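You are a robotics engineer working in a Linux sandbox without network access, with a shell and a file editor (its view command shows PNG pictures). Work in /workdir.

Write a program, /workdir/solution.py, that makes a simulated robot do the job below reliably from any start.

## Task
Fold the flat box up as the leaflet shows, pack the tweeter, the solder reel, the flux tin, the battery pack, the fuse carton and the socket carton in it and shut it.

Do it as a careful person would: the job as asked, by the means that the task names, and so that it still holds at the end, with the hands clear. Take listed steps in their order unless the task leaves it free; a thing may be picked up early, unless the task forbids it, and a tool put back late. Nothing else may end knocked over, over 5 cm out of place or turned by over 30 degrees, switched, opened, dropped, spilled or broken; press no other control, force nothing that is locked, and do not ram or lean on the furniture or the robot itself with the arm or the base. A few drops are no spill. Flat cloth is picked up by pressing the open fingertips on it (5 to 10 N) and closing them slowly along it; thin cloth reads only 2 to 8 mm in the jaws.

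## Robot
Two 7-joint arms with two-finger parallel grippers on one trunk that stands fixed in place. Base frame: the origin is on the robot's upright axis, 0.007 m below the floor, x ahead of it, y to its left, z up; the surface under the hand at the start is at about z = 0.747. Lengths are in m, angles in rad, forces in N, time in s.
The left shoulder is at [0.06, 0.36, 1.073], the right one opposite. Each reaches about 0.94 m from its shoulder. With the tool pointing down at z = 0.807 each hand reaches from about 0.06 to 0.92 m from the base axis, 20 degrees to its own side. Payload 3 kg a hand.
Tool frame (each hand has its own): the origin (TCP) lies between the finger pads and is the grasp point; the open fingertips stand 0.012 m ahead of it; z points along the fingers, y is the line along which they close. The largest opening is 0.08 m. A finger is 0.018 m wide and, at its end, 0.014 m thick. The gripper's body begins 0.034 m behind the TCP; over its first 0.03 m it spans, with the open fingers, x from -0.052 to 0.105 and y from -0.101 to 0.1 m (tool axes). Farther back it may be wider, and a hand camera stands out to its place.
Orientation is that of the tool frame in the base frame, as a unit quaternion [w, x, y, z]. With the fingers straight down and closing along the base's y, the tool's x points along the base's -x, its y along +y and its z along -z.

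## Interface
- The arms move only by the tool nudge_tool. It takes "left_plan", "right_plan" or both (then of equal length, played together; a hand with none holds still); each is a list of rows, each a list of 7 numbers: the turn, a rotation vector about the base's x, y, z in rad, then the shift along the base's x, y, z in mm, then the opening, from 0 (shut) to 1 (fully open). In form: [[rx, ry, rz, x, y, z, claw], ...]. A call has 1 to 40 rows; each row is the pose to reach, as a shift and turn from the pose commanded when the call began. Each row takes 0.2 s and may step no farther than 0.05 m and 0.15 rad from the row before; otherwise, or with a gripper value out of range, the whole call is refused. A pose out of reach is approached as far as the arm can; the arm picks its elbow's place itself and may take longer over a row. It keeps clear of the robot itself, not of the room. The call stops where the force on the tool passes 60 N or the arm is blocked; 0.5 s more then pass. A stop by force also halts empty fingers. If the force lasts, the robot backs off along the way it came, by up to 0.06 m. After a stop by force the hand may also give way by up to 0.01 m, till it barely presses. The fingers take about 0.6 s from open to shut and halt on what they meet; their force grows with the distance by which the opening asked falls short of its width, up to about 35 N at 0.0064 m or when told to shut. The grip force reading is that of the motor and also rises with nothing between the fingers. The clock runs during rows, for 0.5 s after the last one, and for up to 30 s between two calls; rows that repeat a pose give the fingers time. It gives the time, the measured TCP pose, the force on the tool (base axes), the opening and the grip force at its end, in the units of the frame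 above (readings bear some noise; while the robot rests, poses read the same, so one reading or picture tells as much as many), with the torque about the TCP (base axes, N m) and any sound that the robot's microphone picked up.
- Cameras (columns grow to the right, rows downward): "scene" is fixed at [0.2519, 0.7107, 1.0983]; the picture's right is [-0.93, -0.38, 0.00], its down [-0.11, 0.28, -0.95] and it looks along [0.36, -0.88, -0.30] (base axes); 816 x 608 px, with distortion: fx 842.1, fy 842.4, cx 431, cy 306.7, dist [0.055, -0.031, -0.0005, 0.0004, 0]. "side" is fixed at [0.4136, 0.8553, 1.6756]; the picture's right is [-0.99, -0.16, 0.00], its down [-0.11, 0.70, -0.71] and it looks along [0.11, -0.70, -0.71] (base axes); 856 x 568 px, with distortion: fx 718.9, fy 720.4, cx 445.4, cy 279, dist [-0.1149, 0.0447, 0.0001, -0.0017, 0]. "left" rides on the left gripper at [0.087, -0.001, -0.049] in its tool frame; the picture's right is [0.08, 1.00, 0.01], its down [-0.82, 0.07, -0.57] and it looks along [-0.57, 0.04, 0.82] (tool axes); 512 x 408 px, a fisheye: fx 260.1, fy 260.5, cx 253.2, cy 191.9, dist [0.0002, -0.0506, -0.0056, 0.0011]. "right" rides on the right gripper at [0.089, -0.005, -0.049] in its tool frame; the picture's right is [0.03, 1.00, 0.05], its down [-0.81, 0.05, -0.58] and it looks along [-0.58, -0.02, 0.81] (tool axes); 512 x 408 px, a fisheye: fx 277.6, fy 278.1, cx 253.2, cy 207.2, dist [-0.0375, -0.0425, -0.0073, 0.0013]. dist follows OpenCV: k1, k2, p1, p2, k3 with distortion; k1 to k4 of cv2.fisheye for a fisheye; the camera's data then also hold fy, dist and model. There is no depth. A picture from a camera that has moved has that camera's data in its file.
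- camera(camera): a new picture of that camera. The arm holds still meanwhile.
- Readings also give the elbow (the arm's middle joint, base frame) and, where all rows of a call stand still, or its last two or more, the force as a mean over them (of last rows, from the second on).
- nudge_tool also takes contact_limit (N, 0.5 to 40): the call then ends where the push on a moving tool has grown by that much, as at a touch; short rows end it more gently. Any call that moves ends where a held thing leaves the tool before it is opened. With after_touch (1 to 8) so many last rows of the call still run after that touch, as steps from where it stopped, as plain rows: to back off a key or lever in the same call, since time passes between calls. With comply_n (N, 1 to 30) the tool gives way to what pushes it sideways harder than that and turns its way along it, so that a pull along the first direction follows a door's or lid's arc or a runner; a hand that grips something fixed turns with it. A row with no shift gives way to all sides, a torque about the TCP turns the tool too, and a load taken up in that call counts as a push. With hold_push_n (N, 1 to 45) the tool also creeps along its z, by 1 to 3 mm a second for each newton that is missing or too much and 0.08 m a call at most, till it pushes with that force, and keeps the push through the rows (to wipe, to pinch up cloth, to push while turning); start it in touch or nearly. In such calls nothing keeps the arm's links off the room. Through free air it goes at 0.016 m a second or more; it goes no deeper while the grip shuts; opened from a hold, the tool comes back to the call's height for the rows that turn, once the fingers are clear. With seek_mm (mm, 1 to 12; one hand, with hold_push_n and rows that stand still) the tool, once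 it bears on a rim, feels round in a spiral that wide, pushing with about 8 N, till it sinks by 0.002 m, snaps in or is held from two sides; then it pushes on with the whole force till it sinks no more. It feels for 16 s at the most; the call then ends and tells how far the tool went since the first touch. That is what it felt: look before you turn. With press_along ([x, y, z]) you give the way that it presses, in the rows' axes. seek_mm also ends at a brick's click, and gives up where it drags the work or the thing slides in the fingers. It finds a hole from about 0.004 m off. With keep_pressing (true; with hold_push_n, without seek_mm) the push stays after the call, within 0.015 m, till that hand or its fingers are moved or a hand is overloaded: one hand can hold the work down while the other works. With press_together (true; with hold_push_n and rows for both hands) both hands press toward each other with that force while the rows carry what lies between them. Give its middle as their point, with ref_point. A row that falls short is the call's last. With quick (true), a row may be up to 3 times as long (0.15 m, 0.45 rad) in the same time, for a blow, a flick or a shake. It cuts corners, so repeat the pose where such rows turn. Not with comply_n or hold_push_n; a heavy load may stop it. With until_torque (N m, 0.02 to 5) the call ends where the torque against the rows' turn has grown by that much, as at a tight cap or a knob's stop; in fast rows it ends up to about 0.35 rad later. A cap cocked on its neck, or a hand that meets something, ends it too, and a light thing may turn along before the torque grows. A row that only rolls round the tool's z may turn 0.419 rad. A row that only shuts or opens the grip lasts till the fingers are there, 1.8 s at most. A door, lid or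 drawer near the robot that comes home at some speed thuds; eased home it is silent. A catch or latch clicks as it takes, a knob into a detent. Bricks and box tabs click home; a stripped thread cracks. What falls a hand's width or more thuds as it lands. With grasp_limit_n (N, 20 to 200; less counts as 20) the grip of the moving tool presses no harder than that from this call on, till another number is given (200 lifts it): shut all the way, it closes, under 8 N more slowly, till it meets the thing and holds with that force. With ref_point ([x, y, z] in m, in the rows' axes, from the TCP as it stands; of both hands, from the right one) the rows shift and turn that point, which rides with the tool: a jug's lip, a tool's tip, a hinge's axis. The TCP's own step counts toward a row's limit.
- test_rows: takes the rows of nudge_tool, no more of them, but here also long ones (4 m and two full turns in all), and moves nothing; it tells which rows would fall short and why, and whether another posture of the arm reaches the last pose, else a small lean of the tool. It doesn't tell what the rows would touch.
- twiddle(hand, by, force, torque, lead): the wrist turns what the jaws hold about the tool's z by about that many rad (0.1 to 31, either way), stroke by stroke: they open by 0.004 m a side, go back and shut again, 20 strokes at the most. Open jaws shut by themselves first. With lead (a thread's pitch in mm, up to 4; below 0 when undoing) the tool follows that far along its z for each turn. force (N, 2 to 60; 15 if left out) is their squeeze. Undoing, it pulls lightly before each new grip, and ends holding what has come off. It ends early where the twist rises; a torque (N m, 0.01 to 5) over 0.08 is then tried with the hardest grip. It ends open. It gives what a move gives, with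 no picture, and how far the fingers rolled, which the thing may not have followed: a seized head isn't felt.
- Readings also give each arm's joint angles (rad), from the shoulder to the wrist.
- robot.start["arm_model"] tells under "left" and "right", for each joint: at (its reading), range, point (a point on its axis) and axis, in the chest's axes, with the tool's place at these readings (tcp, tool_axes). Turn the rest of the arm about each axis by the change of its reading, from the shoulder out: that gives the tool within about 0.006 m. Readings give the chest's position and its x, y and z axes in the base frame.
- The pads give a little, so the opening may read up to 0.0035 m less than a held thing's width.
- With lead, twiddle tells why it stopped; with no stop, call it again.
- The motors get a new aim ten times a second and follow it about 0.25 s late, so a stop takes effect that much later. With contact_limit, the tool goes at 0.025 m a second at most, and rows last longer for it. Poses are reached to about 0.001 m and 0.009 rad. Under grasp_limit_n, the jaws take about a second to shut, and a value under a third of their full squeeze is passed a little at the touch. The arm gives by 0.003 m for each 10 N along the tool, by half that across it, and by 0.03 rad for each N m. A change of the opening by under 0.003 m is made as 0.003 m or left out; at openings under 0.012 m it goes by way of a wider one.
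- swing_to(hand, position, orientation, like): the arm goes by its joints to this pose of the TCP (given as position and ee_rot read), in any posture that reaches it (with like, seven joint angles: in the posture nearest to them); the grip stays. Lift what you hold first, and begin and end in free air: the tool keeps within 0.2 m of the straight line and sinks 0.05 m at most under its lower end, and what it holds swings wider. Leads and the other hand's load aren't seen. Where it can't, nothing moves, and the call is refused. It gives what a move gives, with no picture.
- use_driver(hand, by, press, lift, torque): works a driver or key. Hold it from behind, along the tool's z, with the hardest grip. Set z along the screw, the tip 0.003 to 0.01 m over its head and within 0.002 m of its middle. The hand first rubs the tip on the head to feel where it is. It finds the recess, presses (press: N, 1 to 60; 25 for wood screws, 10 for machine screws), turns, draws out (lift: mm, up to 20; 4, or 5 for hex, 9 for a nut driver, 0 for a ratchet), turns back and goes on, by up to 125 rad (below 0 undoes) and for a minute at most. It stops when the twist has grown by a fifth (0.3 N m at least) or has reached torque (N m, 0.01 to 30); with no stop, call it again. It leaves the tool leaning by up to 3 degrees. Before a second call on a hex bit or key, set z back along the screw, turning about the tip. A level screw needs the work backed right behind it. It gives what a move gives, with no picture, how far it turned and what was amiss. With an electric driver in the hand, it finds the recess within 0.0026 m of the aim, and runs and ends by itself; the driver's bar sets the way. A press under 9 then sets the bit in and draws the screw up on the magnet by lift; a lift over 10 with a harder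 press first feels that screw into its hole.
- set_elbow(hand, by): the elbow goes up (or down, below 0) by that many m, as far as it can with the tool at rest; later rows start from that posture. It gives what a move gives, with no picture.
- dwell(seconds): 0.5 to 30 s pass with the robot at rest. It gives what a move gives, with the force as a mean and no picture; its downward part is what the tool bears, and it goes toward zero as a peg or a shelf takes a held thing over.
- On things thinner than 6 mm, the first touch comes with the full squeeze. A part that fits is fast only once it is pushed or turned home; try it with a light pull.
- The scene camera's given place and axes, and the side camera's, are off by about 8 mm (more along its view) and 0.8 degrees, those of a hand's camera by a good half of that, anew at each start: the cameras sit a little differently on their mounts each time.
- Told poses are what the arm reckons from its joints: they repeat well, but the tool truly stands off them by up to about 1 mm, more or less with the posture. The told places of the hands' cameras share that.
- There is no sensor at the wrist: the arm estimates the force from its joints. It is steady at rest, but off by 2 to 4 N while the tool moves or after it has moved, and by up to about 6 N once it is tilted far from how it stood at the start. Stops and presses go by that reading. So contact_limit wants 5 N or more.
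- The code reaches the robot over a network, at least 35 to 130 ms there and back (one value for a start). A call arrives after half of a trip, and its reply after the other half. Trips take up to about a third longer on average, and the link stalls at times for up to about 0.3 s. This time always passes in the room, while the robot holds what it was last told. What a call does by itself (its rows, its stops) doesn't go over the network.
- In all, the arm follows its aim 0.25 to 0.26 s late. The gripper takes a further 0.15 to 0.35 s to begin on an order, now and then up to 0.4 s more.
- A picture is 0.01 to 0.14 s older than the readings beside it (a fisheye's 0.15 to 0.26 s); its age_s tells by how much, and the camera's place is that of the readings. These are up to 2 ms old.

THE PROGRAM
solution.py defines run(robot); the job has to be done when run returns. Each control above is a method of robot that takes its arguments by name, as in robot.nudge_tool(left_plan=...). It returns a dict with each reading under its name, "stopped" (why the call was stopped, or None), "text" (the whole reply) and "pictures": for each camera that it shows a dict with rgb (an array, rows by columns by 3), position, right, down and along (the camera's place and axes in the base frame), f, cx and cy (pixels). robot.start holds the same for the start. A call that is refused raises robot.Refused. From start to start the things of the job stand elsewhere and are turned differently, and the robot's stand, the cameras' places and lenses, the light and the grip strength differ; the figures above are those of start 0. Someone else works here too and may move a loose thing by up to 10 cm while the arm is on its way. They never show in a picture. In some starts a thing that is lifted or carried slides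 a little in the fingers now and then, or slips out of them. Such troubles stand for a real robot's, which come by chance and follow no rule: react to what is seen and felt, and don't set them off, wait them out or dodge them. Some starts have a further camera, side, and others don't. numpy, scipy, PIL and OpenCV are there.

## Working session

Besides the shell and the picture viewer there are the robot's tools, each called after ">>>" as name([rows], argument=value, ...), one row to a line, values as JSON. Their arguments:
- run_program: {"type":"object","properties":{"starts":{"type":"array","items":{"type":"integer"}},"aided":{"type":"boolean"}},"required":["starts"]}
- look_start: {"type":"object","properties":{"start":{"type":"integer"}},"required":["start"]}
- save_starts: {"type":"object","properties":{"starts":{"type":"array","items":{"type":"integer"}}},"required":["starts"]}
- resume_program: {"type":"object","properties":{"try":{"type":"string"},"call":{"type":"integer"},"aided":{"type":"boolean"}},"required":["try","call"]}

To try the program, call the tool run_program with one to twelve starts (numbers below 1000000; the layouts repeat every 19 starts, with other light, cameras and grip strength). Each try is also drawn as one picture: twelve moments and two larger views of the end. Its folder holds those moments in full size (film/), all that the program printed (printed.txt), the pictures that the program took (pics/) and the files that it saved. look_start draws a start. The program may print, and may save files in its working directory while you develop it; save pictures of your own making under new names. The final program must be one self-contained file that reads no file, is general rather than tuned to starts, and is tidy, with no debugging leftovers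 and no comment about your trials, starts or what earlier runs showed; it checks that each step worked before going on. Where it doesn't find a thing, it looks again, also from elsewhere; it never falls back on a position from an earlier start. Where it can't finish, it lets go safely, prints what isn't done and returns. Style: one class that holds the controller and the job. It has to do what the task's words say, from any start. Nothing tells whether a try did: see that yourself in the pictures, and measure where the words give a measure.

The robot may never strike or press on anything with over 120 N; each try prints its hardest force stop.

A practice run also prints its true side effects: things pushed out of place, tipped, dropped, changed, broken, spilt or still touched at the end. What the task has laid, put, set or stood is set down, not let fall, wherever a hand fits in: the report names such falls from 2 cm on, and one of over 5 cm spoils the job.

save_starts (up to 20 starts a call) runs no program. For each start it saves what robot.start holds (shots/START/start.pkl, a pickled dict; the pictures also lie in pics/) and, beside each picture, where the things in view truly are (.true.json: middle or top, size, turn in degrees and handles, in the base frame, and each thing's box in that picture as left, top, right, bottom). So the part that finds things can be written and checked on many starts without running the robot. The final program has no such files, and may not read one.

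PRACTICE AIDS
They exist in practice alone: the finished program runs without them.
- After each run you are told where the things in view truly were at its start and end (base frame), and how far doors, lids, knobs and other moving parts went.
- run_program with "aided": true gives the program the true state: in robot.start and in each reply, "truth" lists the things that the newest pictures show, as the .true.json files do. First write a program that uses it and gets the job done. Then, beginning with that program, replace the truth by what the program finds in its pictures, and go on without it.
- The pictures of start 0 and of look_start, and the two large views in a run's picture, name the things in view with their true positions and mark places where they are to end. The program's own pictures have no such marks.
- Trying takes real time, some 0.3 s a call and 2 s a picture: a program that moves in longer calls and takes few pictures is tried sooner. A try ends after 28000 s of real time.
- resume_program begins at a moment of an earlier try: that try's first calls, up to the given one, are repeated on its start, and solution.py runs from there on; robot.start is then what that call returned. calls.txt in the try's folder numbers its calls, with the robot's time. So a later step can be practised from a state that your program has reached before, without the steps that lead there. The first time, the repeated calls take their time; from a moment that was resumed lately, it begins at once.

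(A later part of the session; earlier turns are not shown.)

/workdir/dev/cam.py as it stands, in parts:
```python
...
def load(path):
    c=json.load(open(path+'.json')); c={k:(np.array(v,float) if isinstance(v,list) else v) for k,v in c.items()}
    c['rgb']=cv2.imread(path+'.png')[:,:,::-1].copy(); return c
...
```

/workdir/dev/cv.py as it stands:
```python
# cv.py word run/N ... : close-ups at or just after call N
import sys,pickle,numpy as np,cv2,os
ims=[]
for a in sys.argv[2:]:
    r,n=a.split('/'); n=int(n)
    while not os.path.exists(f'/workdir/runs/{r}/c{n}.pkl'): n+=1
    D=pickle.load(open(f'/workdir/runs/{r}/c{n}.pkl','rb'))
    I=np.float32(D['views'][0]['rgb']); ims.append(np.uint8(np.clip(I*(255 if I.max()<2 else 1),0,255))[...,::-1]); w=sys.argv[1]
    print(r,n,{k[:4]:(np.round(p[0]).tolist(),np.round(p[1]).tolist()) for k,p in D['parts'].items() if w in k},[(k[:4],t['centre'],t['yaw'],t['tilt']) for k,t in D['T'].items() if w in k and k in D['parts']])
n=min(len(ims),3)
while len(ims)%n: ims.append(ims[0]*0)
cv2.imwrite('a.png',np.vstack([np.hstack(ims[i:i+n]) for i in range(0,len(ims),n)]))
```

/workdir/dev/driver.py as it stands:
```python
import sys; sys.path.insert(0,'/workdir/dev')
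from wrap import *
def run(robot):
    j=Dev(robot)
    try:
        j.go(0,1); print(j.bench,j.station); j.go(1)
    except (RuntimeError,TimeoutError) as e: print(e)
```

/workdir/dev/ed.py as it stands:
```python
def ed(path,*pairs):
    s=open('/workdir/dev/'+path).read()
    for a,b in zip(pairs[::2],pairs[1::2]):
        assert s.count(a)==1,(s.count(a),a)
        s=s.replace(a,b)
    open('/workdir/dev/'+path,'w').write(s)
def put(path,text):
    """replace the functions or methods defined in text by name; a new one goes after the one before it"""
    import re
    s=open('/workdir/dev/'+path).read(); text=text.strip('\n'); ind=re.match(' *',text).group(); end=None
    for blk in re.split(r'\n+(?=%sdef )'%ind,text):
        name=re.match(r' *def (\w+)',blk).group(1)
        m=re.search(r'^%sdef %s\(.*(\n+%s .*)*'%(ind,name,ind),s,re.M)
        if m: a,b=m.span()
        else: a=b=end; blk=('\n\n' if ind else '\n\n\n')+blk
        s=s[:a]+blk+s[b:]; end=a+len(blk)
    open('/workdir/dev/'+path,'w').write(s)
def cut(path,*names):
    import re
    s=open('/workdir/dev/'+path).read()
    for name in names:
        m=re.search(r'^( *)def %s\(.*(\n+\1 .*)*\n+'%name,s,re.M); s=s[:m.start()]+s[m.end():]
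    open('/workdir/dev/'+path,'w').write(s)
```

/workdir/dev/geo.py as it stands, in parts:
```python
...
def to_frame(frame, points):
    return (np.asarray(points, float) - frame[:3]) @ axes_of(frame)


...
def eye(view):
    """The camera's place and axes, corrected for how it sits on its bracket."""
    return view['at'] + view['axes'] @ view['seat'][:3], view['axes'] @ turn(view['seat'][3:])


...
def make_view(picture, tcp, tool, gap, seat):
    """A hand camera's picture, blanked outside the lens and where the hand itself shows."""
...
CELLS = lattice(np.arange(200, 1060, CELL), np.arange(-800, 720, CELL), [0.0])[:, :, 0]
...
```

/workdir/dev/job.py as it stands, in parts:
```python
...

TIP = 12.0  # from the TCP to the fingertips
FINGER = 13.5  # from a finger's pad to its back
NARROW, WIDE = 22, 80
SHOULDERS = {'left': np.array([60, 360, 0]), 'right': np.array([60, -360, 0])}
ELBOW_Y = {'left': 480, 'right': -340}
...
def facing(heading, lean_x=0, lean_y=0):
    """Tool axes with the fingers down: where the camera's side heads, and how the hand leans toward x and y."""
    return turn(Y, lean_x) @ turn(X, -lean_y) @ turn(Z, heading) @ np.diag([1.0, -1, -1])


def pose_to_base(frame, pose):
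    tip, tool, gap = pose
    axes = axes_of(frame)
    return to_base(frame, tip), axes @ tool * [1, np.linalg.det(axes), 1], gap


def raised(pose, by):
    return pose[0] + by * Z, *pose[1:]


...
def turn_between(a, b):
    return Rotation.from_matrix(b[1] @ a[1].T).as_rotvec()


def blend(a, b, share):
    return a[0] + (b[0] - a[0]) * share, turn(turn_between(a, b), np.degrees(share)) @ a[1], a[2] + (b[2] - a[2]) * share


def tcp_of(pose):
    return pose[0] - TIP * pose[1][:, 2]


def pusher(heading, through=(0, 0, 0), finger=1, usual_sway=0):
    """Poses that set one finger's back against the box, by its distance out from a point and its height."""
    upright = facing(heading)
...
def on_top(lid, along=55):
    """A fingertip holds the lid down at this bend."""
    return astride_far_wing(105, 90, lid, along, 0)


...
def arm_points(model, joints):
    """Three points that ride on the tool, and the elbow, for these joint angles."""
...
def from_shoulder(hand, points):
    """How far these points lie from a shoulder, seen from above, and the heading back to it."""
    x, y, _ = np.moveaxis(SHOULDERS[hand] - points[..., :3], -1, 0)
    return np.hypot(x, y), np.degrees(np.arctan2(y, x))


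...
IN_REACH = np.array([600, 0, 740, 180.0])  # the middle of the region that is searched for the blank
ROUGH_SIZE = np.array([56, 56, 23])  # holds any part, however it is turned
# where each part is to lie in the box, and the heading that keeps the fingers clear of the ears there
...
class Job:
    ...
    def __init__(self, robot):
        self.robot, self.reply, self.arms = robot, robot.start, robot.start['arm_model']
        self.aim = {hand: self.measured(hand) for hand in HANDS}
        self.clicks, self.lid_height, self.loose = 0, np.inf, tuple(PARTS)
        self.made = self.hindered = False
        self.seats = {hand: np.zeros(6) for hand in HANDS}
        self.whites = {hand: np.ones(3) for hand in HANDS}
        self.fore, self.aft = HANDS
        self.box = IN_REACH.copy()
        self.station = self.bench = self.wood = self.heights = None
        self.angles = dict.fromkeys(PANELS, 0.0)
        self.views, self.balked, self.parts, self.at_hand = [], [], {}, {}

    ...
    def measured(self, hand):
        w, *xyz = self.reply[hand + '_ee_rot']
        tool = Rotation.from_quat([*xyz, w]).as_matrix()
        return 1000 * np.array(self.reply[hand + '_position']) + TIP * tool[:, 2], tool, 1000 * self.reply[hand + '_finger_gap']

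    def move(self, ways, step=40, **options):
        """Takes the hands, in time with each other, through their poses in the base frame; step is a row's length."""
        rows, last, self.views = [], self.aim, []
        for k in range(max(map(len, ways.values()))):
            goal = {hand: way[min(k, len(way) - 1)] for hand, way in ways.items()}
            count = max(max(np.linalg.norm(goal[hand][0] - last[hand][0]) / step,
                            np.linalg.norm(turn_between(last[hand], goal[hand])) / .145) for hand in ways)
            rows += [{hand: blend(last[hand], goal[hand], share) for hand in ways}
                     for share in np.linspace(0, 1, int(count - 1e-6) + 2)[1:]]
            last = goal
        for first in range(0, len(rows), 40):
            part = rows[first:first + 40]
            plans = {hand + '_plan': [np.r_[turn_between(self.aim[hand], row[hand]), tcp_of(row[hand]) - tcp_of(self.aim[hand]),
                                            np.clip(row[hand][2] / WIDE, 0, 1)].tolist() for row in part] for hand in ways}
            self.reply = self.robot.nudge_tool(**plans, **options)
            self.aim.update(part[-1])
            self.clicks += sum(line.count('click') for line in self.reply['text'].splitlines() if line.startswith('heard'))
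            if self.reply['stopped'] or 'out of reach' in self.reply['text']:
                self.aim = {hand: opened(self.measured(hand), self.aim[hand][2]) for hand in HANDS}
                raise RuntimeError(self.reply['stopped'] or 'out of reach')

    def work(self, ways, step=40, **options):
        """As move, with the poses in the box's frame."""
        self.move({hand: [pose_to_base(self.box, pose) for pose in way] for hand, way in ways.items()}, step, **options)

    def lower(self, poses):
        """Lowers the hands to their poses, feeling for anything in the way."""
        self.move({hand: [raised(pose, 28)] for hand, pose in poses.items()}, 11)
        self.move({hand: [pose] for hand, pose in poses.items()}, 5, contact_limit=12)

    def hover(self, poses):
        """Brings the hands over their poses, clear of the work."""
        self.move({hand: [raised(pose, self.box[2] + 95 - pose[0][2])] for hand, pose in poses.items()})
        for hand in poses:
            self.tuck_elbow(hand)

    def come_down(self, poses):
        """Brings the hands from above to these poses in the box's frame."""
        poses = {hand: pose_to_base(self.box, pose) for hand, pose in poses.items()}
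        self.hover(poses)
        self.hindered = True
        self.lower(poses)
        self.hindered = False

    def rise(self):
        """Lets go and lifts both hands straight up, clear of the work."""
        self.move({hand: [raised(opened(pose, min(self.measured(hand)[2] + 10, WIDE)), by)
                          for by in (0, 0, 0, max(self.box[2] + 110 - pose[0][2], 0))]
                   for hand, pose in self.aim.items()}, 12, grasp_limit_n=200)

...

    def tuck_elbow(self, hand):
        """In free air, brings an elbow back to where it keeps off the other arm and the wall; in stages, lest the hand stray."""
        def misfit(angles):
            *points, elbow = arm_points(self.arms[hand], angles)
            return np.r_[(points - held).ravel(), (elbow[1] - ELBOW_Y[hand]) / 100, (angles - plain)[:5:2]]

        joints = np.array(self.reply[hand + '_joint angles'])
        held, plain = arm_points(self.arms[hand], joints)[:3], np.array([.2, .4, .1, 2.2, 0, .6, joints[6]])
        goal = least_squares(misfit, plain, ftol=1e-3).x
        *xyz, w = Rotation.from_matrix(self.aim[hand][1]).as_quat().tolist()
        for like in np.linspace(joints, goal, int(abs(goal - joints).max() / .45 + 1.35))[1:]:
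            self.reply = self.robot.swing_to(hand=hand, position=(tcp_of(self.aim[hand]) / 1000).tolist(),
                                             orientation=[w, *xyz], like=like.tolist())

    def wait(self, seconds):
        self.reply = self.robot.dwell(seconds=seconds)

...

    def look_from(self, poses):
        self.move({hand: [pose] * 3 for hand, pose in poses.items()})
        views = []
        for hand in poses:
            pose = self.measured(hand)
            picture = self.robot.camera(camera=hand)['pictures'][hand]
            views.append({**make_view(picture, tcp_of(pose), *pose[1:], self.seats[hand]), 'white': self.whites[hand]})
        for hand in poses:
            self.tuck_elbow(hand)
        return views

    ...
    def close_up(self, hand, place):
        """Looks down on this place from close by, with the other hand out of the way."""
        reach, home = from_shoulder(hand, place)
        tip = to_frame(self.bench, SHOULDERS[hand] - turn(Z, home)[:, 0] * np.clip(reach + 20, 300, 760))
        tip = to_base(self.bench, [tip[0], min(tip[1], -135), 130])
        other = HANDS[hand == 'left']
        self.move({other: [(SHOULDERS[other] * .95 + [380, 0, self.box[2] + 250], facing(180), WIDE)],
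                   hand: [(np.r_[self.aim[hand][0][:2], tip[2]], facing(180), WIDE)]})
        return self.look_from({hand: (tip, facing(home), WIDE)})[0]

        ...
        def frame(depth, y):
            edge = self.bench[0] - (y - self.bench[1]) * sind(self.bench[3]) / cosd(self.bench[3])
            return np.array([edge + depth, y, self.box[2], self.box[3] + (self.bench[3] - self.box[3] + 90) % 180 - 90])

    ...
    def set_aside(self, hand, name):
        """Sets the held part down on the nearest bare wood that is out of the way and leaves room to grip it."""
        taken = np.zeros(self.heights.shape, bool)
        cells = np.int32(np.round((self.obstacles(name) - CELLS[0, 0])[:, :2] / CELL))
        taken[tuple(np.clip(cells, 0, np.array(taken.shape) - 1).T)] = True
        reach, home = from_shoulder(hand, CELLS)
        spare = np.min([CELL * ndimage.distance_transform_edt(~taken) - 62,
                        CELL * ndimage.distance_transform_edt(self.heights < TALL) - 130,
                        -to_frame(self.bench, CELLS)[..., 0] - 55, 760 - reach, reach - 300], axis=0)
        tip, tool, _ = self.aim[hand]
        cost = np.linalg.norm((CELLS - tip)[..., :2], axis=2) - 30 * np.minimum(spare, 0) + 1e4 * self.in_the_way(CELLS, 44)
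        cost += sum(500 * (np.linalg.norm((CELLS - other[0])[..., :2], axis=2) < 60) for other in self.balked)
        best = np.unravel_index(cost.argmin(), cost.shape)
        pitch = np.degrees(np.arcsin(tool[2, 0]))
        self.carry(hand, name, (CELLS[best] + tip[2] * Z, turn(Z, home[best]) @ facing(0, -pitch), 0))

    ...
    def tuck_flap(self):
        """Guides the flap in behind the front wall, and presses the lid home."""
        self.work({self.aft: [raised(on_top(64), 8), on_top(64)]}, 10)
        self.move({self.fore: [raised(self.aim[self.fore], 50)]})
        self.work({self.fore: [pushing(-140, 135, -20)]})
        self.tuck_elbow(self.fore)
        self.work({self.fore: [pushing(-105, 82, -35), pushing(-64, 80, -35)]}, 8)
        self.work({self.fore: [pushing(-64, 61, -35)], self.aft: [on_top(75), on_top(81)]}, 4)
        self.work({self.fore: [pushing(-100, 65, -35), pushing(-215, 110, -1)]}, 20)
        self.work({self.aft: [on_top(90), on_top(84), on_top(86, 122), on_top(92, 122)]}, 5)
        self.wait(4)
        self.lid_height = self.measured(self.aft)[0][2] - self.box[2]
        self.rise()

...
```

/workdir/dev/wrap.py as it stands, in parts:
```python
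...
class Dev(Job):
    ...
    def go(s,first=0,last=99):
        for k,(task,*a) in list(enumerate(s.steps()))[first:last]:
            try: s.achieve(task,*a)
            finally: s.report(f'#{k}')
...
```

```bash
cd /workdir/dev; python - <<'E'
from ed import *
put('job.py','''    def lower(self, poses):
        """Lowers the hands to their poses, feeling for anything in the way."""
        self.move({hand: [raised(pose, 28)] for hand, pose in poses.items()}, 11)
        self.move({hand: [pose] for hand, pose in poses.items()}, 5, contact_limit=12)

    def travel(self, poses):
        """Takes the hands to their poses through free air, in stages that keep the right elbow off the wall."""
        share = 0
        while share < 1:
            now, goal = self.aim['right'], poses.get('right', self.aim['right'])
            outward = (tcp_of(now, 220) - tcp_of(goal, 220))[1] + 40 * np.linalg.norm(turn_between(now, goal))
            share = min(1, max(self.leeway('right'), 30) / max(outward, 1))
            self.move({hand: [blend(self.aim[hand], pose, share)] for hand, pose in poses.items()})
            for hand in poses:
                self.tuck_elbow(hand)

    def leeway(self, hand):
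        """How far a hand may go toward the wall before its elbow, which follows it, comes close to that."""
        return 1.5 * (-to_frame(self.bench, 1000 * np.array(self.reply[hand + '_elbow']))[1] - 130)

    def hover(self, poses):
        """Brings the hands over their poses, clear of the work."""
        self.travel({hand: raised(pose, self.box[2] + 95 - pose[0][2]) for hand, pose in poses.items()})
''')
put('job.py','''    def look_from(self, poses):
        self.travel(poses)
        self.wait(.5)
        views = []
        for hand in poses:
            pose = self.measured(hand)
            picture = self.robot.camera(camera=hand)['pictures'][hand]
            views.append({**make_view(picture, tcp_of(pose), *pose[1:], self.seats[hand]), 'white': self.whites[hand]})
        return views
''')
ed('job.py','''def tcp_of(pose):
    return pose[0] - TIP * pose[1][:, 2]''','''def tcp_of(pose):
    return pose[0] - TIP * pose[1][:, 2]


def wrist_of(pose):
    return pose[0] - WRIST * pose[1][:, 2]''','(tcp_of(now, 220) - tcp_of(goal, 220))','(wrist_of(now) - wrist_of(goal))',
'TIP = 12.0  # from the TCP to the fingertips','TIP, WRIST = 12, 220  # from the fingertips to the TCP and to the wrist',
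'''        for like in np.linspace(joints, goal, int(abs(goal - joints).max() / .45 + 1.35))[1:]:''',
'''        tolerance = .3 if self.leeway(hand) > 60 else .05
        for like in np.linspace(joints, goal, int((abs(goal - joints).max() - tolerance) / .45 + 2))[1:]:''',
'''        self.box = IN_REACH.copy()
        self.station = self.bench = self.wood = self.heights = None''','''        self.box, self.bench = IN_REACH.copy(), TIGHT_BENCH
        self.station = self.wood = self.heights = None''',
'''ROUGH_SIZE =''','''TIGHT_BENCH = np.array([300, -500, 740, 180.0])  # till the bench is seen, the wall at its end is taken to be close
ROUGH_SIZE =''',
'''760 - reach, reach - 300], axis=0)
        tip, tool, _ = self.aim[hand]
''','''760 - reach, reach - 300,
                        CELLS[..., 1] - tip[1] + self.leeway(hand)], axis=0)
''','''        reach, home = from_shoulder(hand, CELLS)
''','''        (tip, tool, _), (reach, home) = self.aim[hand], from_shoulder(hand, CELLS)
''',
'''        self.move({other: [(SHOULDERS[other] * .95 + [380, 0, self.box[2] + 250], facing(180), WIDE)],
                   hand: [(np.r_[self.aim[hand][0][:2], tip[2]], facing(180), WIDE)]})''',
'''        self.travel({other: (SHOULDERS[other] * .95 + [380, 0, self.box[2] + 250], facing(180), WIDE),
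                     hand: (np.r_[self.aim[hand][0][:2], tip[2]], facing(180), WIDE)})''')
E
grep "close_gently" ../runs/104_start11/log.txt | awk '$1>=601&&$1<=830&&NR%18==0' | cut -c1-60 | head -4; python cv.py fuse 104_start11/596 104_start11/831;  grep "tuck_flap" ../runs/104_start7/log.txt | cut -d' ' -f1,4- | cut -c1-120
```

```text
603 1178s close_gently:449 r[ 5 436 9] f[ 2 -1 -0] g31 b[1 0
621 1227s close_gently:449 r[ 5 436 9] f[ 1 -0 -1] g31 b[1 0
639 1275s close_gently:449 r[ 5 436 9] f[ 1 -1 -0] g30 b[1 0
657 1324s close_gently:449 r[ 5 436 9] f[ 0 -1 -1] g27 b[1 0
104_start11 596 {'fuse': ([359.0, -392.0, 733.0, 264.0], [43.0, 28.0, 17.0])} [('fuse', [0.357, -0.392, 0.741], -96.0, 0)]
104_start11 835 {'fuse': ([360.0, -392.0, 733.0, 264.0], [43.0, 28.0, 17.0])} [('fuse', [0.401, -0.442, 0.741], -93.0, 0)]
900 r[-65 41 73] f[-1 -0 4] g80 b[-3 4 1] y5 li=72 be-=90 ba=84
901 l[181 -46 118] f[-0 -3 1] g80 b[-3 4 1] y5
902 l[ 0 -149 132] f[-0 -2 -1] g80 b[-4 4 1] y5
903 l[ 0 -72 75] f[-0 -4 -2] g80 b[-4 4 1] y5 fl=98
904 l[ 0 -72 55] f[-1 -5 -2] g80 r[-65 36 60] f[-0 2 9] g80 b[-4 4 1] y5 li=81 fl=112 ba=87
905 l[ 0 -224 110] f[-0 -2 -1] g80 b[-4 4 1] y5 li=84 fl=95
906 r[-65 -32 45] f[-0 -1 2] g80 b[-5 4 1] y5 li=93
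907 b[-5 5 1] y5/workdir/dev/cv.py:8: RuntimeWarning: invalid value encountered in cast
  I=np.float32(D['views'][0]['rgb']); ims.append(np.uint8(np.clip(I*(255 if I.max()<2 else 1),0,255))[...,::-1]); w=sys.argv[1]
```

```bash
cd /workdir/dev; python - <<'E'
from ed import *
ed('job.py','on_top(92, 122)','on_top(91, 122)')
E
python -m pyflakes job.py 2>/dev/null | grep -v "may be undefined" | head; cat fake.py | head -50 | cut -c1-200
```

```text
import sys,time; sys.path.insert(0,'/workdir/dev')
from kin import ARM,Rot,ST
import os
import numpy as np
np.set_printoptions(precision=1,suppress=True,linewidth=200)
H=('left','right')
class Fake:
    """kinematics only"""
    class Refused(Exception): pass
    def __init__(s):
        s.q={'left':np.array([-.1,0,.3,2.3,0,.9,.2]),'right':np.array([-.1,0,.3,2.3,0,.9,.2])}
        s.P={h:ARM[h].fk(s.q[h])[:2] for h in H}; s.g={h:.08 for h in H}; s.t=0; s.reset(); s.start={**s.rep(),'arm_model':ST['arm_model']}
    def reset(s): s.m=dict(hand=(999,''),link=(999,''),jm=(999,''),err=(0,''),elb=(0,''))
    def rep(s):
        r={'stopped':None,'text':'','clock':s.t}
        for h in H:
            q=Rot.from_matrix(s.P[h][1]).as_quat(); r.update({h+'_position':s.P[h][0],h+'_ee_rot':[q[3],*q[:3]],h+'_finger_gap':max(s.g[h],.009),h+'_joint angles':s.q[h],h+'_contact_force':[0,0,0]})
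        return r
    def note(s,e):
        f=sys._getframe(2)
        while f.f_code.co_name in('move','work','nudge_tool'): f=f.f_back
        w=f'{f.f_code.co_name}:{f.f_lineno}'
        a,b=ARM['left'],ARM['right']; D=1000*(np.linalg.norm(a.spheres(s.q['left'])[:,None]-b.spheres(s.q['right'])[None],axis=2)-a.sr[:,None]-b.sr[None])
        for k,v in dict(hand=D[13:,13:].min(),link=min(D[:13].min(),D[:,:13].min()),jm=57.3*min(ARM[h].margin(s.q[h]) for h in H),err=-e*1000,elb=1000*b.fk(s.q['right'])[2][3][1]).items():
            if round(v)<s.m[k][0]: s.m[k]=(round(v),w)
    def nudge_tool(s,**a):
        P0=dict(s.P); hs=[h for h in H if h+'_plan' in a]; prev={h:np.zeros(7) for h in hs}
        for i in range(len(a[hs[0]+'_plan'])):
            e=0
            for h in hs:
                r=np.array(a[h+'_plan'][i]); assert np.linalg.norm(r[3:6]-prev[h][3:6])<=50 and (Rot.from_rotvec(r[:3])*Rot.from_rotvec(prev[h][:3]).inv()).magnitude()<=.15; prev[h]=r
                s.P[h]=(P0[h][0]+r[3:6]/1000,Rot.from_rotvec(r[:3]).as_matrix()@P0[h][1]); s.g[h]=r[6]*.08
                s.q[h],x=ARM[h].step(s.q[h],*s.P[h],it=8); e=max(e,x)
            s.note(e); s.t+=.2
        s.t+=.65; return s.rep()
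    def dwell(s,seconds): s.t+=seconds; return s.rep()
    def swing_to(s,hand,position,orientation,like):
        q0=s.q[hand]; s.q[hand],e=ARM[hand].line(np.array(like,float),np.array(position),Rot.from_quat([*orientation[1:],orientation[0]]).as_matrix()); d=1000*(ARM[hand].fk((q0+s.q[hand])/2)[0]-positi
from job import *
class Dry(Job):
    def look_from(s,poses):
        s.move({h:[p] for h,p in poses.items()})
        for h in poses: s.tuck_elbow(h)
        return [None]*len(poses)
import job
job.fit_box=lambda v,f,a,*k,**kw:(f,a); job.ear_angle=lambda *a:90; job.agreement=lambda *a:1; job.support=lambda *a:np.ones(1)
def act(j,n,f,a): return f(*a) if 'ear' in n.split() else j.fold_front() if 'lock' in n else (j.tuck_wings(),j.tuck_flap()) if 'shut' in n else a[1](*a[2:])
if __name__=='__main__':
    worst={}
    for box in eval(sys.argv[1]):
```

```bash
cd /workdir/dev; head -1 ../runs/104_start5/rep.txt | cut -c1-30; N=$(head -1 ../runs/104_start5/rep.txt | cut -d' ' -f1); cat > ../solution.py <<'E'
import sys; sys.path.insert(0,'/workdir/dev')
from wrap import *
def run(robot):
    j=Dev(robot); j.go(0,2)
E
```

```text
25 34s #0 1.00 b[1. 2. 1.] y0 
```

>>> run_program(starts=[24], aided=true)

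```text
start 24: the program crashed; ended at 603 s after 333 calls; force stops 0; side effects: pressed on wallx- with the arm or base; picture: runs/105_start24/film.png
truly, at the start (base frame, m): flat box middle [0.532, 0.061, 0.736], turned -176.0 degrees; tweeter middle [0.587, 0.359, 0.745], turned 160.0 degrees; flat box inside top [0.532, 0.059, 0.738], turned -176.0 degrees; solder reel middle [0.679, -0.215, 0.745], turned 140.0 degrees; flux tin middle [0.504, 0.292, 0.744], turned -41.0 degrees; battery pack middle [0.394, -0.275, 0.742], turned -67.0 degrees; fuse carton middle [0.61, 0.291, 0.744], turned -178.0 degrees; socket carton middle [0.552, -0.312, 0.744], turned 127.0 degrees; flat box inner wall middle [0.521, 0.216, 0.736], turned to 0.0 degrees (shut 90.0, open 0.0); flat box wall top middle [0.523, 0.191, 0.736], turned to -0.0 degrees (shut 90.0, open 0.0); flat box front wall middle [0.525, 0.165, 0.736], turned to -0.0 degrees (shut 90.0, open 0.0); flat box right front ear middle [0.406, 0.159, 0.736], turned to -0.0 degrees (shut 90.0, open 0.0); flat box lid flap middle [0.553, -0.236, 0.736], turned to 0.0 degrees (shut 90.0, open 0.0); flat box lid middle [0.546, -0.142, 0.736], turned to 0.0 degrees (shut 90.0, open 0.0); flat box left front ear middle [0.643, 0.176, 0.736], turned to -0.0 degrees (shut 90.0, open 0.0); flat box left lid wing middle [0.655, -0.137, 0.736], turned to 0.0 degrees (shut 90.0, open 0.0)
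truly, at the end (base frame, m): flat box middle [0.532, 0.061, 0.736], turned -176.0 degrees; tweeter middle [0.587, 0.359, 0.745], turned 160.0 degrees; flat box inside top [0.532, 0.059, 0.738], turned -176.0 degrees; solder reel middle [0.685, -0.301, 0.745], turned 135.0 degrees; flux tin middle [0.504, 0.341, 0.744], turned -34.0 degrees; battery pack middle [0.796, -0.353, 0.742], turned 1.0 degrees; fuse carton middle [0.61, 0.291, 0.744], turned -178.0 degrees; socket carton middle [0.355, -0.392, 0.744], turned 84.0 degrees; flat box right lid wing middle [0.438, -0.152, 0.736], turned to 0.0 degrees (shut 90.0, open 0.0); flat box lid flap middle [0.553, -0.236, 0.736], turned to 0.0 degrees (shut 90.0, open 0.0); flat box inner wall middle [0.521, 0.216, 0.736], turned to -0.0 degrees (shut 90.0, open 0.0); flat box wall top middle [0.523, 0.191, 0.736], turned to 0.1 degrees (shut 90.0, open 0.0); flat box right front ear middle [0.406, 0.159, 0.736], turned to 0.0 degrees (shut 90.0, open 0.0); flat box front wall middle [0.525, 0.165, 0.736], turned to -0.0 degrees (shut 90.0, open 0.0); yellow jack plug middle [0.373, 0.528, 0.741], turned -166.0 degrees; flat box lid middle [0.546, -0.142, 0.736], turned to 0.0 degrees (shut 90.0, open 0.0)
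truly, parts that move: flat box inner wall turns from 90 (shut) to 0 (open) degrees: 0 at the start, 0 to 0 on the way, -0 at the end; flat box wall top turns from 90 (shut) to 0 (open) degrees: -0 at the start, -0 to 0.1 on the way, 0.1 at the end; flat box front wall turns from 90 (shut) to 0 (open) degrees: -0 at the start, -0 to -0 on the way, -0 at the end; flat box right front ear turns from 90 (shut) to 0 (open) degrees: -0 at the start, -0 to -0 on the way, 0 at the end; flat box lid flap turns from 90 (shut) to 0 (open) degrees: 0 at the start, 0 to 0 on the way, 0 at the end; flat box lid turns from 90 (shut) to 0 (open) degrees: 0 at the start, 0 to 0 on the way, 0 at the end; flat box left front ear turns from 90 (shut) to 0 (open) degrees: -0 at the start, -0 to -0 on the way, 0 at the end; flat box left lid wing turns from 90 (shut) to 0 (open) degrees: 0 at the start, 0 to 0 on the way, 0 at the end
 stopped in row 12 (right hand): the arm was blocked (forearm on something outside); the commanded pose is now the measured one
Carrying the battery pack: stopped in row 14 (right hand): the arm was blocked; the commanded pose is now the measured one
Carrying the socket carton: stopped in row 6 (right hand): the force on the tool changed by as much as was asked; the commanded pose now lies on the row's line, as far along as the tool got
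Carrying the socket carton: stopped in row 6 (right hand): the force on the tool changed by as much as was asked; the commanded pose now lies on the row's line, as far along as the tool got
Setback in moving the socket carton aside: stopped in row 1 (right hand): the arm was blocked; the commanded pose is now the measured one
Setback in moving the box within reach: stopped in row 1 (right hand): the arm was blocked (forearm on something outside); the commanded pose is now the measured one
Setback in moving the box within reach: stopped in row 1 (right hand): the arm was blocked (forearm on something outside); the commanded pose is now the measured one
Setback in moving the box within reach: stopped in row 1 (right hand): the arm was blocked (forearm on something outside); the commanded pose is now the measured one
Setback in moving the box within reach: stopped in row 1 (right hand): the arm was blocked (forearm on something outside); the commanded pose is now the measured one
Setback in moving the box within reach: stopped in row 2 (right hand): the arm was blocked (forearm on something outside); the commanded pose is now the measured one
Setback in moving the box within reach: stopped in row 2 (right hand): the arm was blocked (forearm on something outside); the commanded pose is now the measured one
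Setback in moving the box within reach: stopped in row 1 (right hand): the arm was blocked (forearm on something outside); the commanded pose is now the measured one
Traceback (most recent call last):
  File "solution.py", line 4, in run
    j=Dev(robot); j.go(0,2)
                  ~~~~^^^^^
  File "/workdir/dev/wrap.py", line 58, in go
    try: s.achieve(task,*a)
         ~~~~~~~~~^^^^^^^^^
  File "/workdir/dev/job.py", line 296, in achieve
    raise TimeoutError(task)
TimeoutError: moving the box within reach
```

```bash
cd /workdir/dev; head -8 ../runs/105_start24/rep.txt | cut -c1-130; cat > jj.py <<'E'
import sys,numpy as np
r,a,b=sys.argv[1],int(sys.argv[2]),int(sys.argv[3]); L={int(l.split()[0]):l for l in open(f'../runs/{r}/log.txt')}
import re
for l in open(f'../runs/{r}/joints.txt'):
    n,f,q,e=eval(l)
    if a<=n<=b: print(n,f[:7],*np.round(q[1],2),'e',*np.int32(np.array(e[1])*1000),*re.findall(r'r\[[^]]*\]',L[n]))
E
N=$(grep -m1 "leant\|blocked" ../runs/105_start24/rep.txt | awk '{print $2}'); python jj.py 105_start24 $((N-4)) $((N+12))
```

```text
31 37s #0 1.00 b[0. 1. 2.] y0 
  ! 83 carry ['the right forearm leant on something, up to 21 N', 'stopped in row 11 (right hand): the arm was blocked (forearm on
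  ! 104 carry ['the right forearm leant on something, up to 18 N', 'stopped in row 12 (right hand): the arm was blocked (forearm o
  ! 105 carry ['the right forearm leant on something, up to 14 N']
  ! 106 carry ['the right forearm leant on something, up to 15 N']
  ! 124 carry ['the right forearm leant on something, up to 19 N', 'stopped in row 14 (right hand): the arm was blocked; the comma
  ! 125 carry ['the right forearm leant on something, up to 8 N']
  ! 126 carry ['the right forearm leant on something, up to 6 N']
79 lower 0.07 0.22 0.1 2.85 -0.33 0.07 1.64 e 208 -340 1363 r[161 326 34]
80 lower 0.18 0.34 -0.02 2.82 -0.36 -0.02 1.68 e 240 -327 1343 r[160 326 6]
81 take 0.18 0.34 -0.02 2.82 -0.36 -0.02 1.68 e 239 -329 1344 r[160 327 6]
82 carry 0.06 0.21 0.1 2.85 -0.31 0.08 1.63 e 206 -342 1365 r[160 326 35]
83 carry -0.29 0.48 0.28 2.27 -0.32 0.43 0.44 e 273 -400 1316 r[-30 413 46]
84 carry -0.29 0.48 0.28 2.27 -0.32 0.43 0.45 e 273 -400 1316 r[-30 413 46]
85 carry 0.17 0.21 0.04 2.86 -0.15 0.08 1.51 e 204 -332 1365 r[160 327 35]
86 lower 0.17 0.21 0.04 2.86 -0.15 0.07 1.51 e 205 -332 1364 r[161 326 34]
87 lower 0.22 0.33 -0.01 2.82 -0.17 -0.02 1.52 e 237 -321 1345 r[160 326 6]
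88 carry 0.18 0.22 0.03 2.86 -0.15 0.06 1.51 e 208 -331 1363 r[161 326 31]
89 carry 0.11 -0.05 0.14 2.9 0.02 0.3 1.39 e 122 -341 1393 r[161 326 96]
90 travel 0.24 -0.18 0.02 2.9 0.01 0.43 0.24 e 82 -352 1399 r[160 326 130]
91 tuck_el 0.18 -0.18 0.08 2.9 0.04 0.43 0.22 e 81 -349 1399
92 travel 0.2 -0.13 0.05 2.83 0.02 0.44 -0.01 e 100 -348 1397 r[141 322 130]
93 look_fr 0.2 -0.13 0.05 2.84 0.02 0.44 -0.01 e 98 -348 1396
95 travel 0.18 -0.13 0.08 2.84 0.03 0.44 0.23 e 99 -347 1396 r[141 323 130]
```

```bash
cd /workdir/dev; python - <<'E'
import glob,numpy as np,pickle
from job import *
M=pickle.load(open('../shots/0/start.pkl','rb'))['arm_model']['right']
A=np.array(M['tool_axes']); P0=1000*(np.array(M['tcp'])+np.eye(3)/5)
def pose(q):
    P=arm_points(M,q); R=Rotation.align_vectors(P[:3]-P[:3].mean(0),P0-P0.mean(0))[0].as_matrix()
    return P[0]-R[:,0]*200,R@A.T,P[3]
rows=[];w_=[]
for d in glob.glob('../runs/10[45]*')+glob.glob('../runs/09[26]*'):
    L=[eval(l) for l in open(d+'/joints.txt')]
    for a,b in zip(L,L[1:]):
        if b[1]!='tuck_elbow' and b[3][1][1]<min(-.36,a[3][1][1]-.008):
            p,R,e=pose(a[2][1]); p2,R2,e2=pose(b[2][1])
            w,w2=p-208*R[:,2],p2-208*R2[:,2]
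            rows.append([*(w2-w),Rotation.from_matrix(R2@R.T).magnitude(),e[1]-e2[1],e[1]]); w_.append((d[8:],b[0],b[1]))
r=np.array(rows); print(len(r))
for k in ((.6,35,.1),(.6,35,0),(.5,30,.15)):
    ex=r[:,4]-(k[0]*np.maximum(-r[:,1],0)+k[1]*r[:,3]+k[2]*np.linalg.norm(r[:,:3],axis=1))
    print(k,np.percentile(ex,[50,90,99,100]).round())
for i in np.argsort(-ex)[:7]: print(w_[i],r[i].round(1))
E
```

```text
212
(0.6, 35, 0.1) [-63.   3.  19.  37.]
(0.6, 35, 0) [-39.   9.  25.  48.]
(0.5, 30, 0.15) [-59.  -0.  16.  32.]
('104_start5', 217, 'rise') [ 1.000e-01 -1.100e+00  1.062e+02  0.000e+00  4.870e+01 -3.159e+02]
('105_start24', 301, 'carry') [   0.    -1.2   65.4    0.    40.7 -361. ]
('104_start11', 948, 'lower') [-1.00e-01  0.00e+00 -6.18e+01  0.00e+00  2.63e+01 -3.58e+02]
('104_start11', 469, 'raise_edge') [-3.000e-01  1.000e+00  1.200e+00  0.000e+00  1.070e+01 -3.689e+02]
('104_start11', 152, 'carry') [-1.000e-01 -1.000e-01  2.610e+01  0.000e+00  1.350e+01 -3.494e+02]
('104_start11', 468, 'raise_edge') [   1.1    1.3    0.6    0.     9.8 -359.1]
('096_start6', 47, 'lower') [ 6.000e-01 -1.000e-01 -2.780e+01  0.000e+00  1.280e+01 -3.878e+02]
```

```bash
cd /workdir/dev; python - <<'E'
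from ed import *
cut('job.py','travel','leeway')
put('job.py','''    def hover(self, poses):
        """Brings the hands over their poses, clear of the work."""
        self.move({hand: [raised(pose, self.box[2] + 95 - pose[0][2])] for hand, pose in poses.items()})
        for hand in poses:
            self.tuck_elbow(hand)
''')
put('job.py','''    def look_from(self, poses):
        self.move({hand: [pose] * 3 for hand, pose in poses.items()})
        views = []
        for hand in poses:
            pose = self.measured(hand)
            picture = self.robot.camera(camera=hand)['pictures'][hand]
            views.append({**make_view(picture, tcp_of(pose), *pose[1:], self.seats[hand]), 'white': self.whites[hand]})
        for hand in poses:
            self.tuck_elbow(hand)
        return views
''')
put('job.py','''    def work(self, ways, step=40, **options):
        """As move, with the poses in the box's frame."""
        self.move({hand: [pose_to_base(self.box, pose) for pose in way] for hand, way in ways.items()}, step, **options)

    def off_wall(self, elbow):
        return -to_frame(self.bench, elbow)[1]

    def elbow_room(self):
        return self.off_wall(1000 * np.array(self.reply['right_elbow']))

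    def safe_count(self, rows):
        """How many of these rows can be played before the right elbow, which drifts as its hand moves, may near the wall."""
        drifts = np.maximum.accumulate([elbow_drift(self.aim['right'], row.get('right', self.aim['right'])) for row in rows])
        if drifts[-1] > max(self.elbow_room() - 140, 5) and self.elbow_room() < 175:
            self.tuck_elbow('right', .05)
        return max(1, np.sum(drifts <= max(self.elbow_room() - 140, 5)))
''')
ed('job.py','''def wrist_of(pose):
    return pose[0] - WRIST * pose[1][:, 2]''','''def elbow_drift(a, b):
    """How far the right elbow may swing out while its hand goes from one pose to another."""
    x, y, z = b[0] - a[0] - WRIST * (b[1] - a[1])[:, 2]
    return np.linalg.norm([.2 * x, .65 * min(y, 0), .4 * z]) + 35 * np.linalg.norm(turn_between(a, b))''',
'''        for first in range(0, len(rows), 40):
            part = rows[first:first + 40]
''','''        while rows:
            count = self.safe_count(rows[:40])
            part, rows = rows[:count], rows[count:]
''',
'''        tolerance = .3 if self.leeway(hand) > 60 else .05
''','','def tuck_elbow(self, hand):','def tuck_elbow(self, hand, tolerance=.3):',
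'''            return np.r_[(points - held).ravel(), (elbow[1] - ELBOW_Y[hand]) / 100, (angles - plain)[:5:2]]''',
'''            return np.r_[(points - held).ravel(), (angles - plain)[:5:2],
                         (elbow[1] - ELBOW_Y[hand]) / 100, min(self.off_wall(elbow) - 200, 0) / 30]''',
'''760 - reach, reach - 300,
                        CELLS[..., 1] - tip[1] + self.leeway(hand)], axis=0)
''','''760 - reach, reach - 330], axis=0)
        tip, tool, _ = self.aim[hand]
''','''        (tip, tool, _), (reach, home) = self.aim[hand], from_shoulder(hand, CELLS)
''','''        reach, home = from_shoulder(hand, CELLS)
''',
'''        self.travel({other: (SHOULDERS[other] * .95 + [380, 0, self.box[2] + 250], facing(180), WIDE),
                     hand: (np.r_[self.aim[hand][0][:2], tip[2]], facing(180), WIDE)})''',
'''        self.move({other: [(SHOULDERS[other] * .95 + [380, 0, self.box[2] + 250], facing(180), WIDE)],
                   hand: [(np.r_[self.aim[hand][0][:2], tip[2]], facing(180), WIDE)]})''')
E
cp driver.py ../solution.py
```

```text
(no output)
```

>>> run_program(starts=[24,20], aided=true)

```text
start 24: the program ran to its end; ended at 1774 s after 955 calls; force stops 0; side effects: none; picture: runs/106_start24/film.png
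truly, at the start (base frame, m): flat box middle [0.532, 0.061, 0.736], turned -176.0 degrees; tweeter middle [0.587, 0.359, 0.745], turned 160.0 degrees; flat box inside top [0.532, 0.059, 0.738], turned -176.0 degrees; solder reel middle [0.679, -0.215, 0.745], turned 140.0 degrees; flux tin middle [0.504, 0.292, 0.744], turned -41.0 degrees; battery pack middle [0.394, -0.275, 0.742], turned -67.0 degrees; fuse carton middle [0.61, 0.291, 0.744], turned -178.0 degrees; socket carton middle [0.552, -0.312, 0.744], turned 127.0 degrees; flat box inner wall middle [0.521, 0.216, 0.736], turned to 0.0 degrees (shut 90.0, open 0.0); flat box wall top middle [0.523, 0.191, 0.736], turned to -0.0 degrees (shut 90.0, open 0.0); flat box front wall middle [0.525, 0.165, 0.736], turned to -0.0 degrees (shut 90.0, open 0.0); flat box right front ear middle [0.406, 0.159, 0.736], turned to -0.0 degrees (shut 90.0, open 0.0); flat box lid flap middle [0.553, -0.236, 0.736], turned to 0.0 degrees (shut 90.0, open 0.0); flat box lid middle [0.546, -0.142, 0.736], turned to 0.0 degrees (shut 90.0, open 0.0); flat box left front ear middle [0.643, 0.176, 0.736], turned to -0.0 degrees (shut 90.0, open 0.0); flat box left lid wing middle [0.655, -0.137, 0.736], turned to 0.0 degrees (shut 90.0, open 0.0)
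truly, at the end (base frame, m): flat box middle [0.536, 0.041, 0.736], turned -173.0 degrees; tweeter middle [0.542, -0.002, 0.748], turned 168.0 degrees; flat box inside top [0.536, 0.039, 0.738], turned -173.0 degrees; solder reel middle [0.587, 0.008, 0.748], turned 98.0 degrees; flux tin middle [0.49, -0.008, 0.747], turned 9.0 degrees; battery pack middle [0.533, 0.061, 0.745], turned 7.0 degrees; fuse carton middle [0.473, 0.053, 0.747], turned -173.0 degrees; socket carton middle [0.592, 0.07, 0.747], turned -173.0 degrees; flat box wall top middle [0.526, 0.119, 0.781], turned to 88.2 degrees (shut 90.0, open 0.0); flat box front wall middle [0.525, 0.122, 0.759], turned to 89.3 degrees (shut 90.0, open 0.0); flat box lid flap middle [0.527, 0.11, 0.762], turned to 94.7 degrees (shut 90.0, open 0.0); flat box inner wall middle [0.526, 0.115, 0.759], turned to 90.8 degrees (shut 90.0, open 0.0); flat box right front ear middle [0.458, 0.11, 0.759], turned to 89.6 degrees (shut 90.0, open 0.0); flat box left front ear middle [0.593, 0.127, 0.759], turned to 89.6 degrees (shut 90.0, open 0.0); flat box lid middle [0.536, 0.036, 0.78], turned to 89.9 degrees (shut 90.0, open 0.0); flat box right lid wing middle [0.444, 0.027, 0.763], turned to 87.5 degrees (shut 90.0, open 0.0)
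truly, parts that move: flat box inner wall turns from 90 (shut) to 0 (open) degrees: 0 at the start, 0 to 106.9 on the way, 90.8 at the end; flat box wall top turns from 90 (shut) to 0 (open) degrees: -0 at the start, -0 to 99 on the way, 88.2 at the end; flat box front wall turns from 90 (shut) to 0 (open) degrees: -0 at the start, -0.1 to 93.4 on the way, 89.3 at the end; flat box right front ear turns from 90 (shut) to 0 (open) degrees: -0 at the start, -14.8 to 139.4 on the way, 89.6 at the end; flat box lid flap turns from 90 (shut) to 0 (open) degrees: 0 at the start, 0 to 161.1 on the way, 94.7 at the end; flat box lid turns from 90 (shut) to 0 (open) degrees: 0 at the start, 0 to 89.9 on the way, 89.9 at the end; flat box left front ear turns from 90 (shut) to 0 (open) degrees: -0 at the start, -13.7 to 138.5 on the way, 89.6 at the end; flat box left lid wing turns from 90 (shut) to 0 (open) degrees: 0 at the start, 0 to 106.5 on the way, 87.5 at the end
[ 307.  -520.   734.3  180. ] [419.   30.  734.3 180. ]
Setback in moving the socket carton aside: stopped in row 6 (right hand): the force on the tool changed by as much as was asked; the commanded pose now lies on the row's line, as far along as the tool got

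start 20: the program ran to its end; ended at 1902 s after 1065 calls; force stops 1, the hardest at 69 N; side effects: none; picture: runs/106_start20/film.png
truly, at the start (base frame, m): flat box middle [0.558, 0.194, 0.75], turned 145.0 degrees; tweeter middle [0.531, -0.247, 0.758], turned -88.0 degrees; flat box inside top [0.557, 0.193, 0.751], turned 145.0 degrees; solder reel middle [0.562, 0.428, 0.758], turned -79.0 degrees; flux tin middle [0.453, -0.296, 0.757], turned -30.0 degrees; battery pack middle [0.378, 0.327, 0.756], turned 62.0 degrees; fuse carton middle [0.639, 0.432, 0.758], turned -68.0 degrees; socket carton middle [0.649, -0.369, 0.758], turned 143.0 degrees; flat box right front ear middle [0.521, 0.35, 0.75], turned to -0.0 degrees (shut 90.0, open 0.0); flat box right side middle [0.46, 0.262, 0.75], turned to 0.0 degrees (shut 90.0, open 0.0); flat box front wall middle [0.617, 0.28, 0.75], turned to -0.0 degrees (shut 90.0, open 0.0); flat box wall top middle [0.632, 0.301, 0.75], turned to -0.0 degrees (shut 90.0, open 0.0); flat box inner wall middle [0.646, 0.322, 0.75], turned to 0.0 degrees (shut 90.0, open 0.0); blue jack plug middle [0.513, 0.538, 0.755], turned 147.0 degrees; flat box left lid wing middle [0.53, -0.037, 0.75], turned to 0.0 degrees (shut 90.0, open 0.0); flat box right back ear middle [0.401, 0.177, 0.75], turned to 0.0 degrees (shut 90.0, open 0.0)
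truly, at the end (base frame, m): flat box middle [0.554, 0.082, 0.75], turned -163.0 degrees; tweeter middle [0.565, 0.038, 0.761], turned -82.0 degrees; flat box inside top [0.555, 0.08, 0.751], turned -163.0 degrees; solder reel middle [0.61, 0.066, 0.761], turned -105.0 degrees; flux tin middle [0.515, 0.028, 0.76], turned -6.0 degrees; battery pack middle [0.546, 0.1, 0.759], turned 16.0 degrees; fuse carton middle [0.491, 0.082, 0.761], turned -163.0 degrees; socket carton middle [0.606, 0.114, 0.761], turned -164.0 degrees; flat box wall top middle [0.532, 0.157, 0.795], turned to 87.5 degrees (shut 90.0, open 0.0); flat box front wall middle [0.531, 0.16, 0.772], turned to 89.3 degrees (shut 90.0, open 0.0); flat box inner wall middle [0.533, 0.153, 0.773], turned to 91.6 degrees (shut 90.0, open 0.0); flat box lid flap middle [0.534, 0.147, 0.774], turned to 93.9 degrees (shut 90.0, open 0.0); flat box right front ear middle [0.466, 0.137, 0.772], turned to 89.6 degrees (shut 90.0, open 0.0); flat box left front ear middle [0.597, 0.176, 0.772], turned to 89.6 degrees (shut 90.0, open 0.0); flat box lid middle [0.556, 0.076, 0.793], turned to 92.6 degrees (shut 90.0, open 0.0); flat box right lid wing middle [0.466, 0.052, 0.776], turned to 87.6 degrees (shut 90.0, open 0.0)
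truly, parts that move: flat box right front ear turns from 90 (shut) to 0 (open) degrees: -0 at the start, -10.3 to 140.2 on the way, 89.6 at the end; flat box right side turns from 90 (shut) to 0 (open) degrees: 0 at the start, 0 to 141.8 on the way, 91.2 at the end; flat box front wall turns from 90 (shut) to 0 (open) degrees: -0 at the start, -0 to 93.5 on the way, 89.3 at the end; flat box wall top turns from 90 (shut) to 0 (open) degrees: -0 at the start, -0 to 98.9 on the way, 87.5 at the end; flat box inner wall turns from 90 (shut) to 0 (open) degrees: 0 at the start, 0 to 110 on the way, 91.6 at the end; flat box left lid wing turns from 90 (shut) to 0 (open) degrees: 0 at the start, 0 to 108.9 on the way, 87.6 at the end; flat box right back ear turns from 90 (shut) to 0 (open) degrees: 0 at the start, -10.5 to 159.4 on the way, 92.6 at the end; flat box left front ear turns from 90 (shut) to 0 (open) degrees: -0 at the start, -11 to 138.6 on the way, 89.6 at the end
[ 411.5 -494.3  748.6  186. ] [519.6   0.  748.6 186. ]
Setback in moving the solder reel aside: stopped in row 6 (left hand): the force on the tool changed by as much as was asked; the commanded pose now lies on the row's line, as far along as the tool got
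Setback in shutting the lid: stopped in row 16 (right hand): the force on the tool passed its limit at 69 N (the readings are from after the stop); the commanded pose is now the measured one
```

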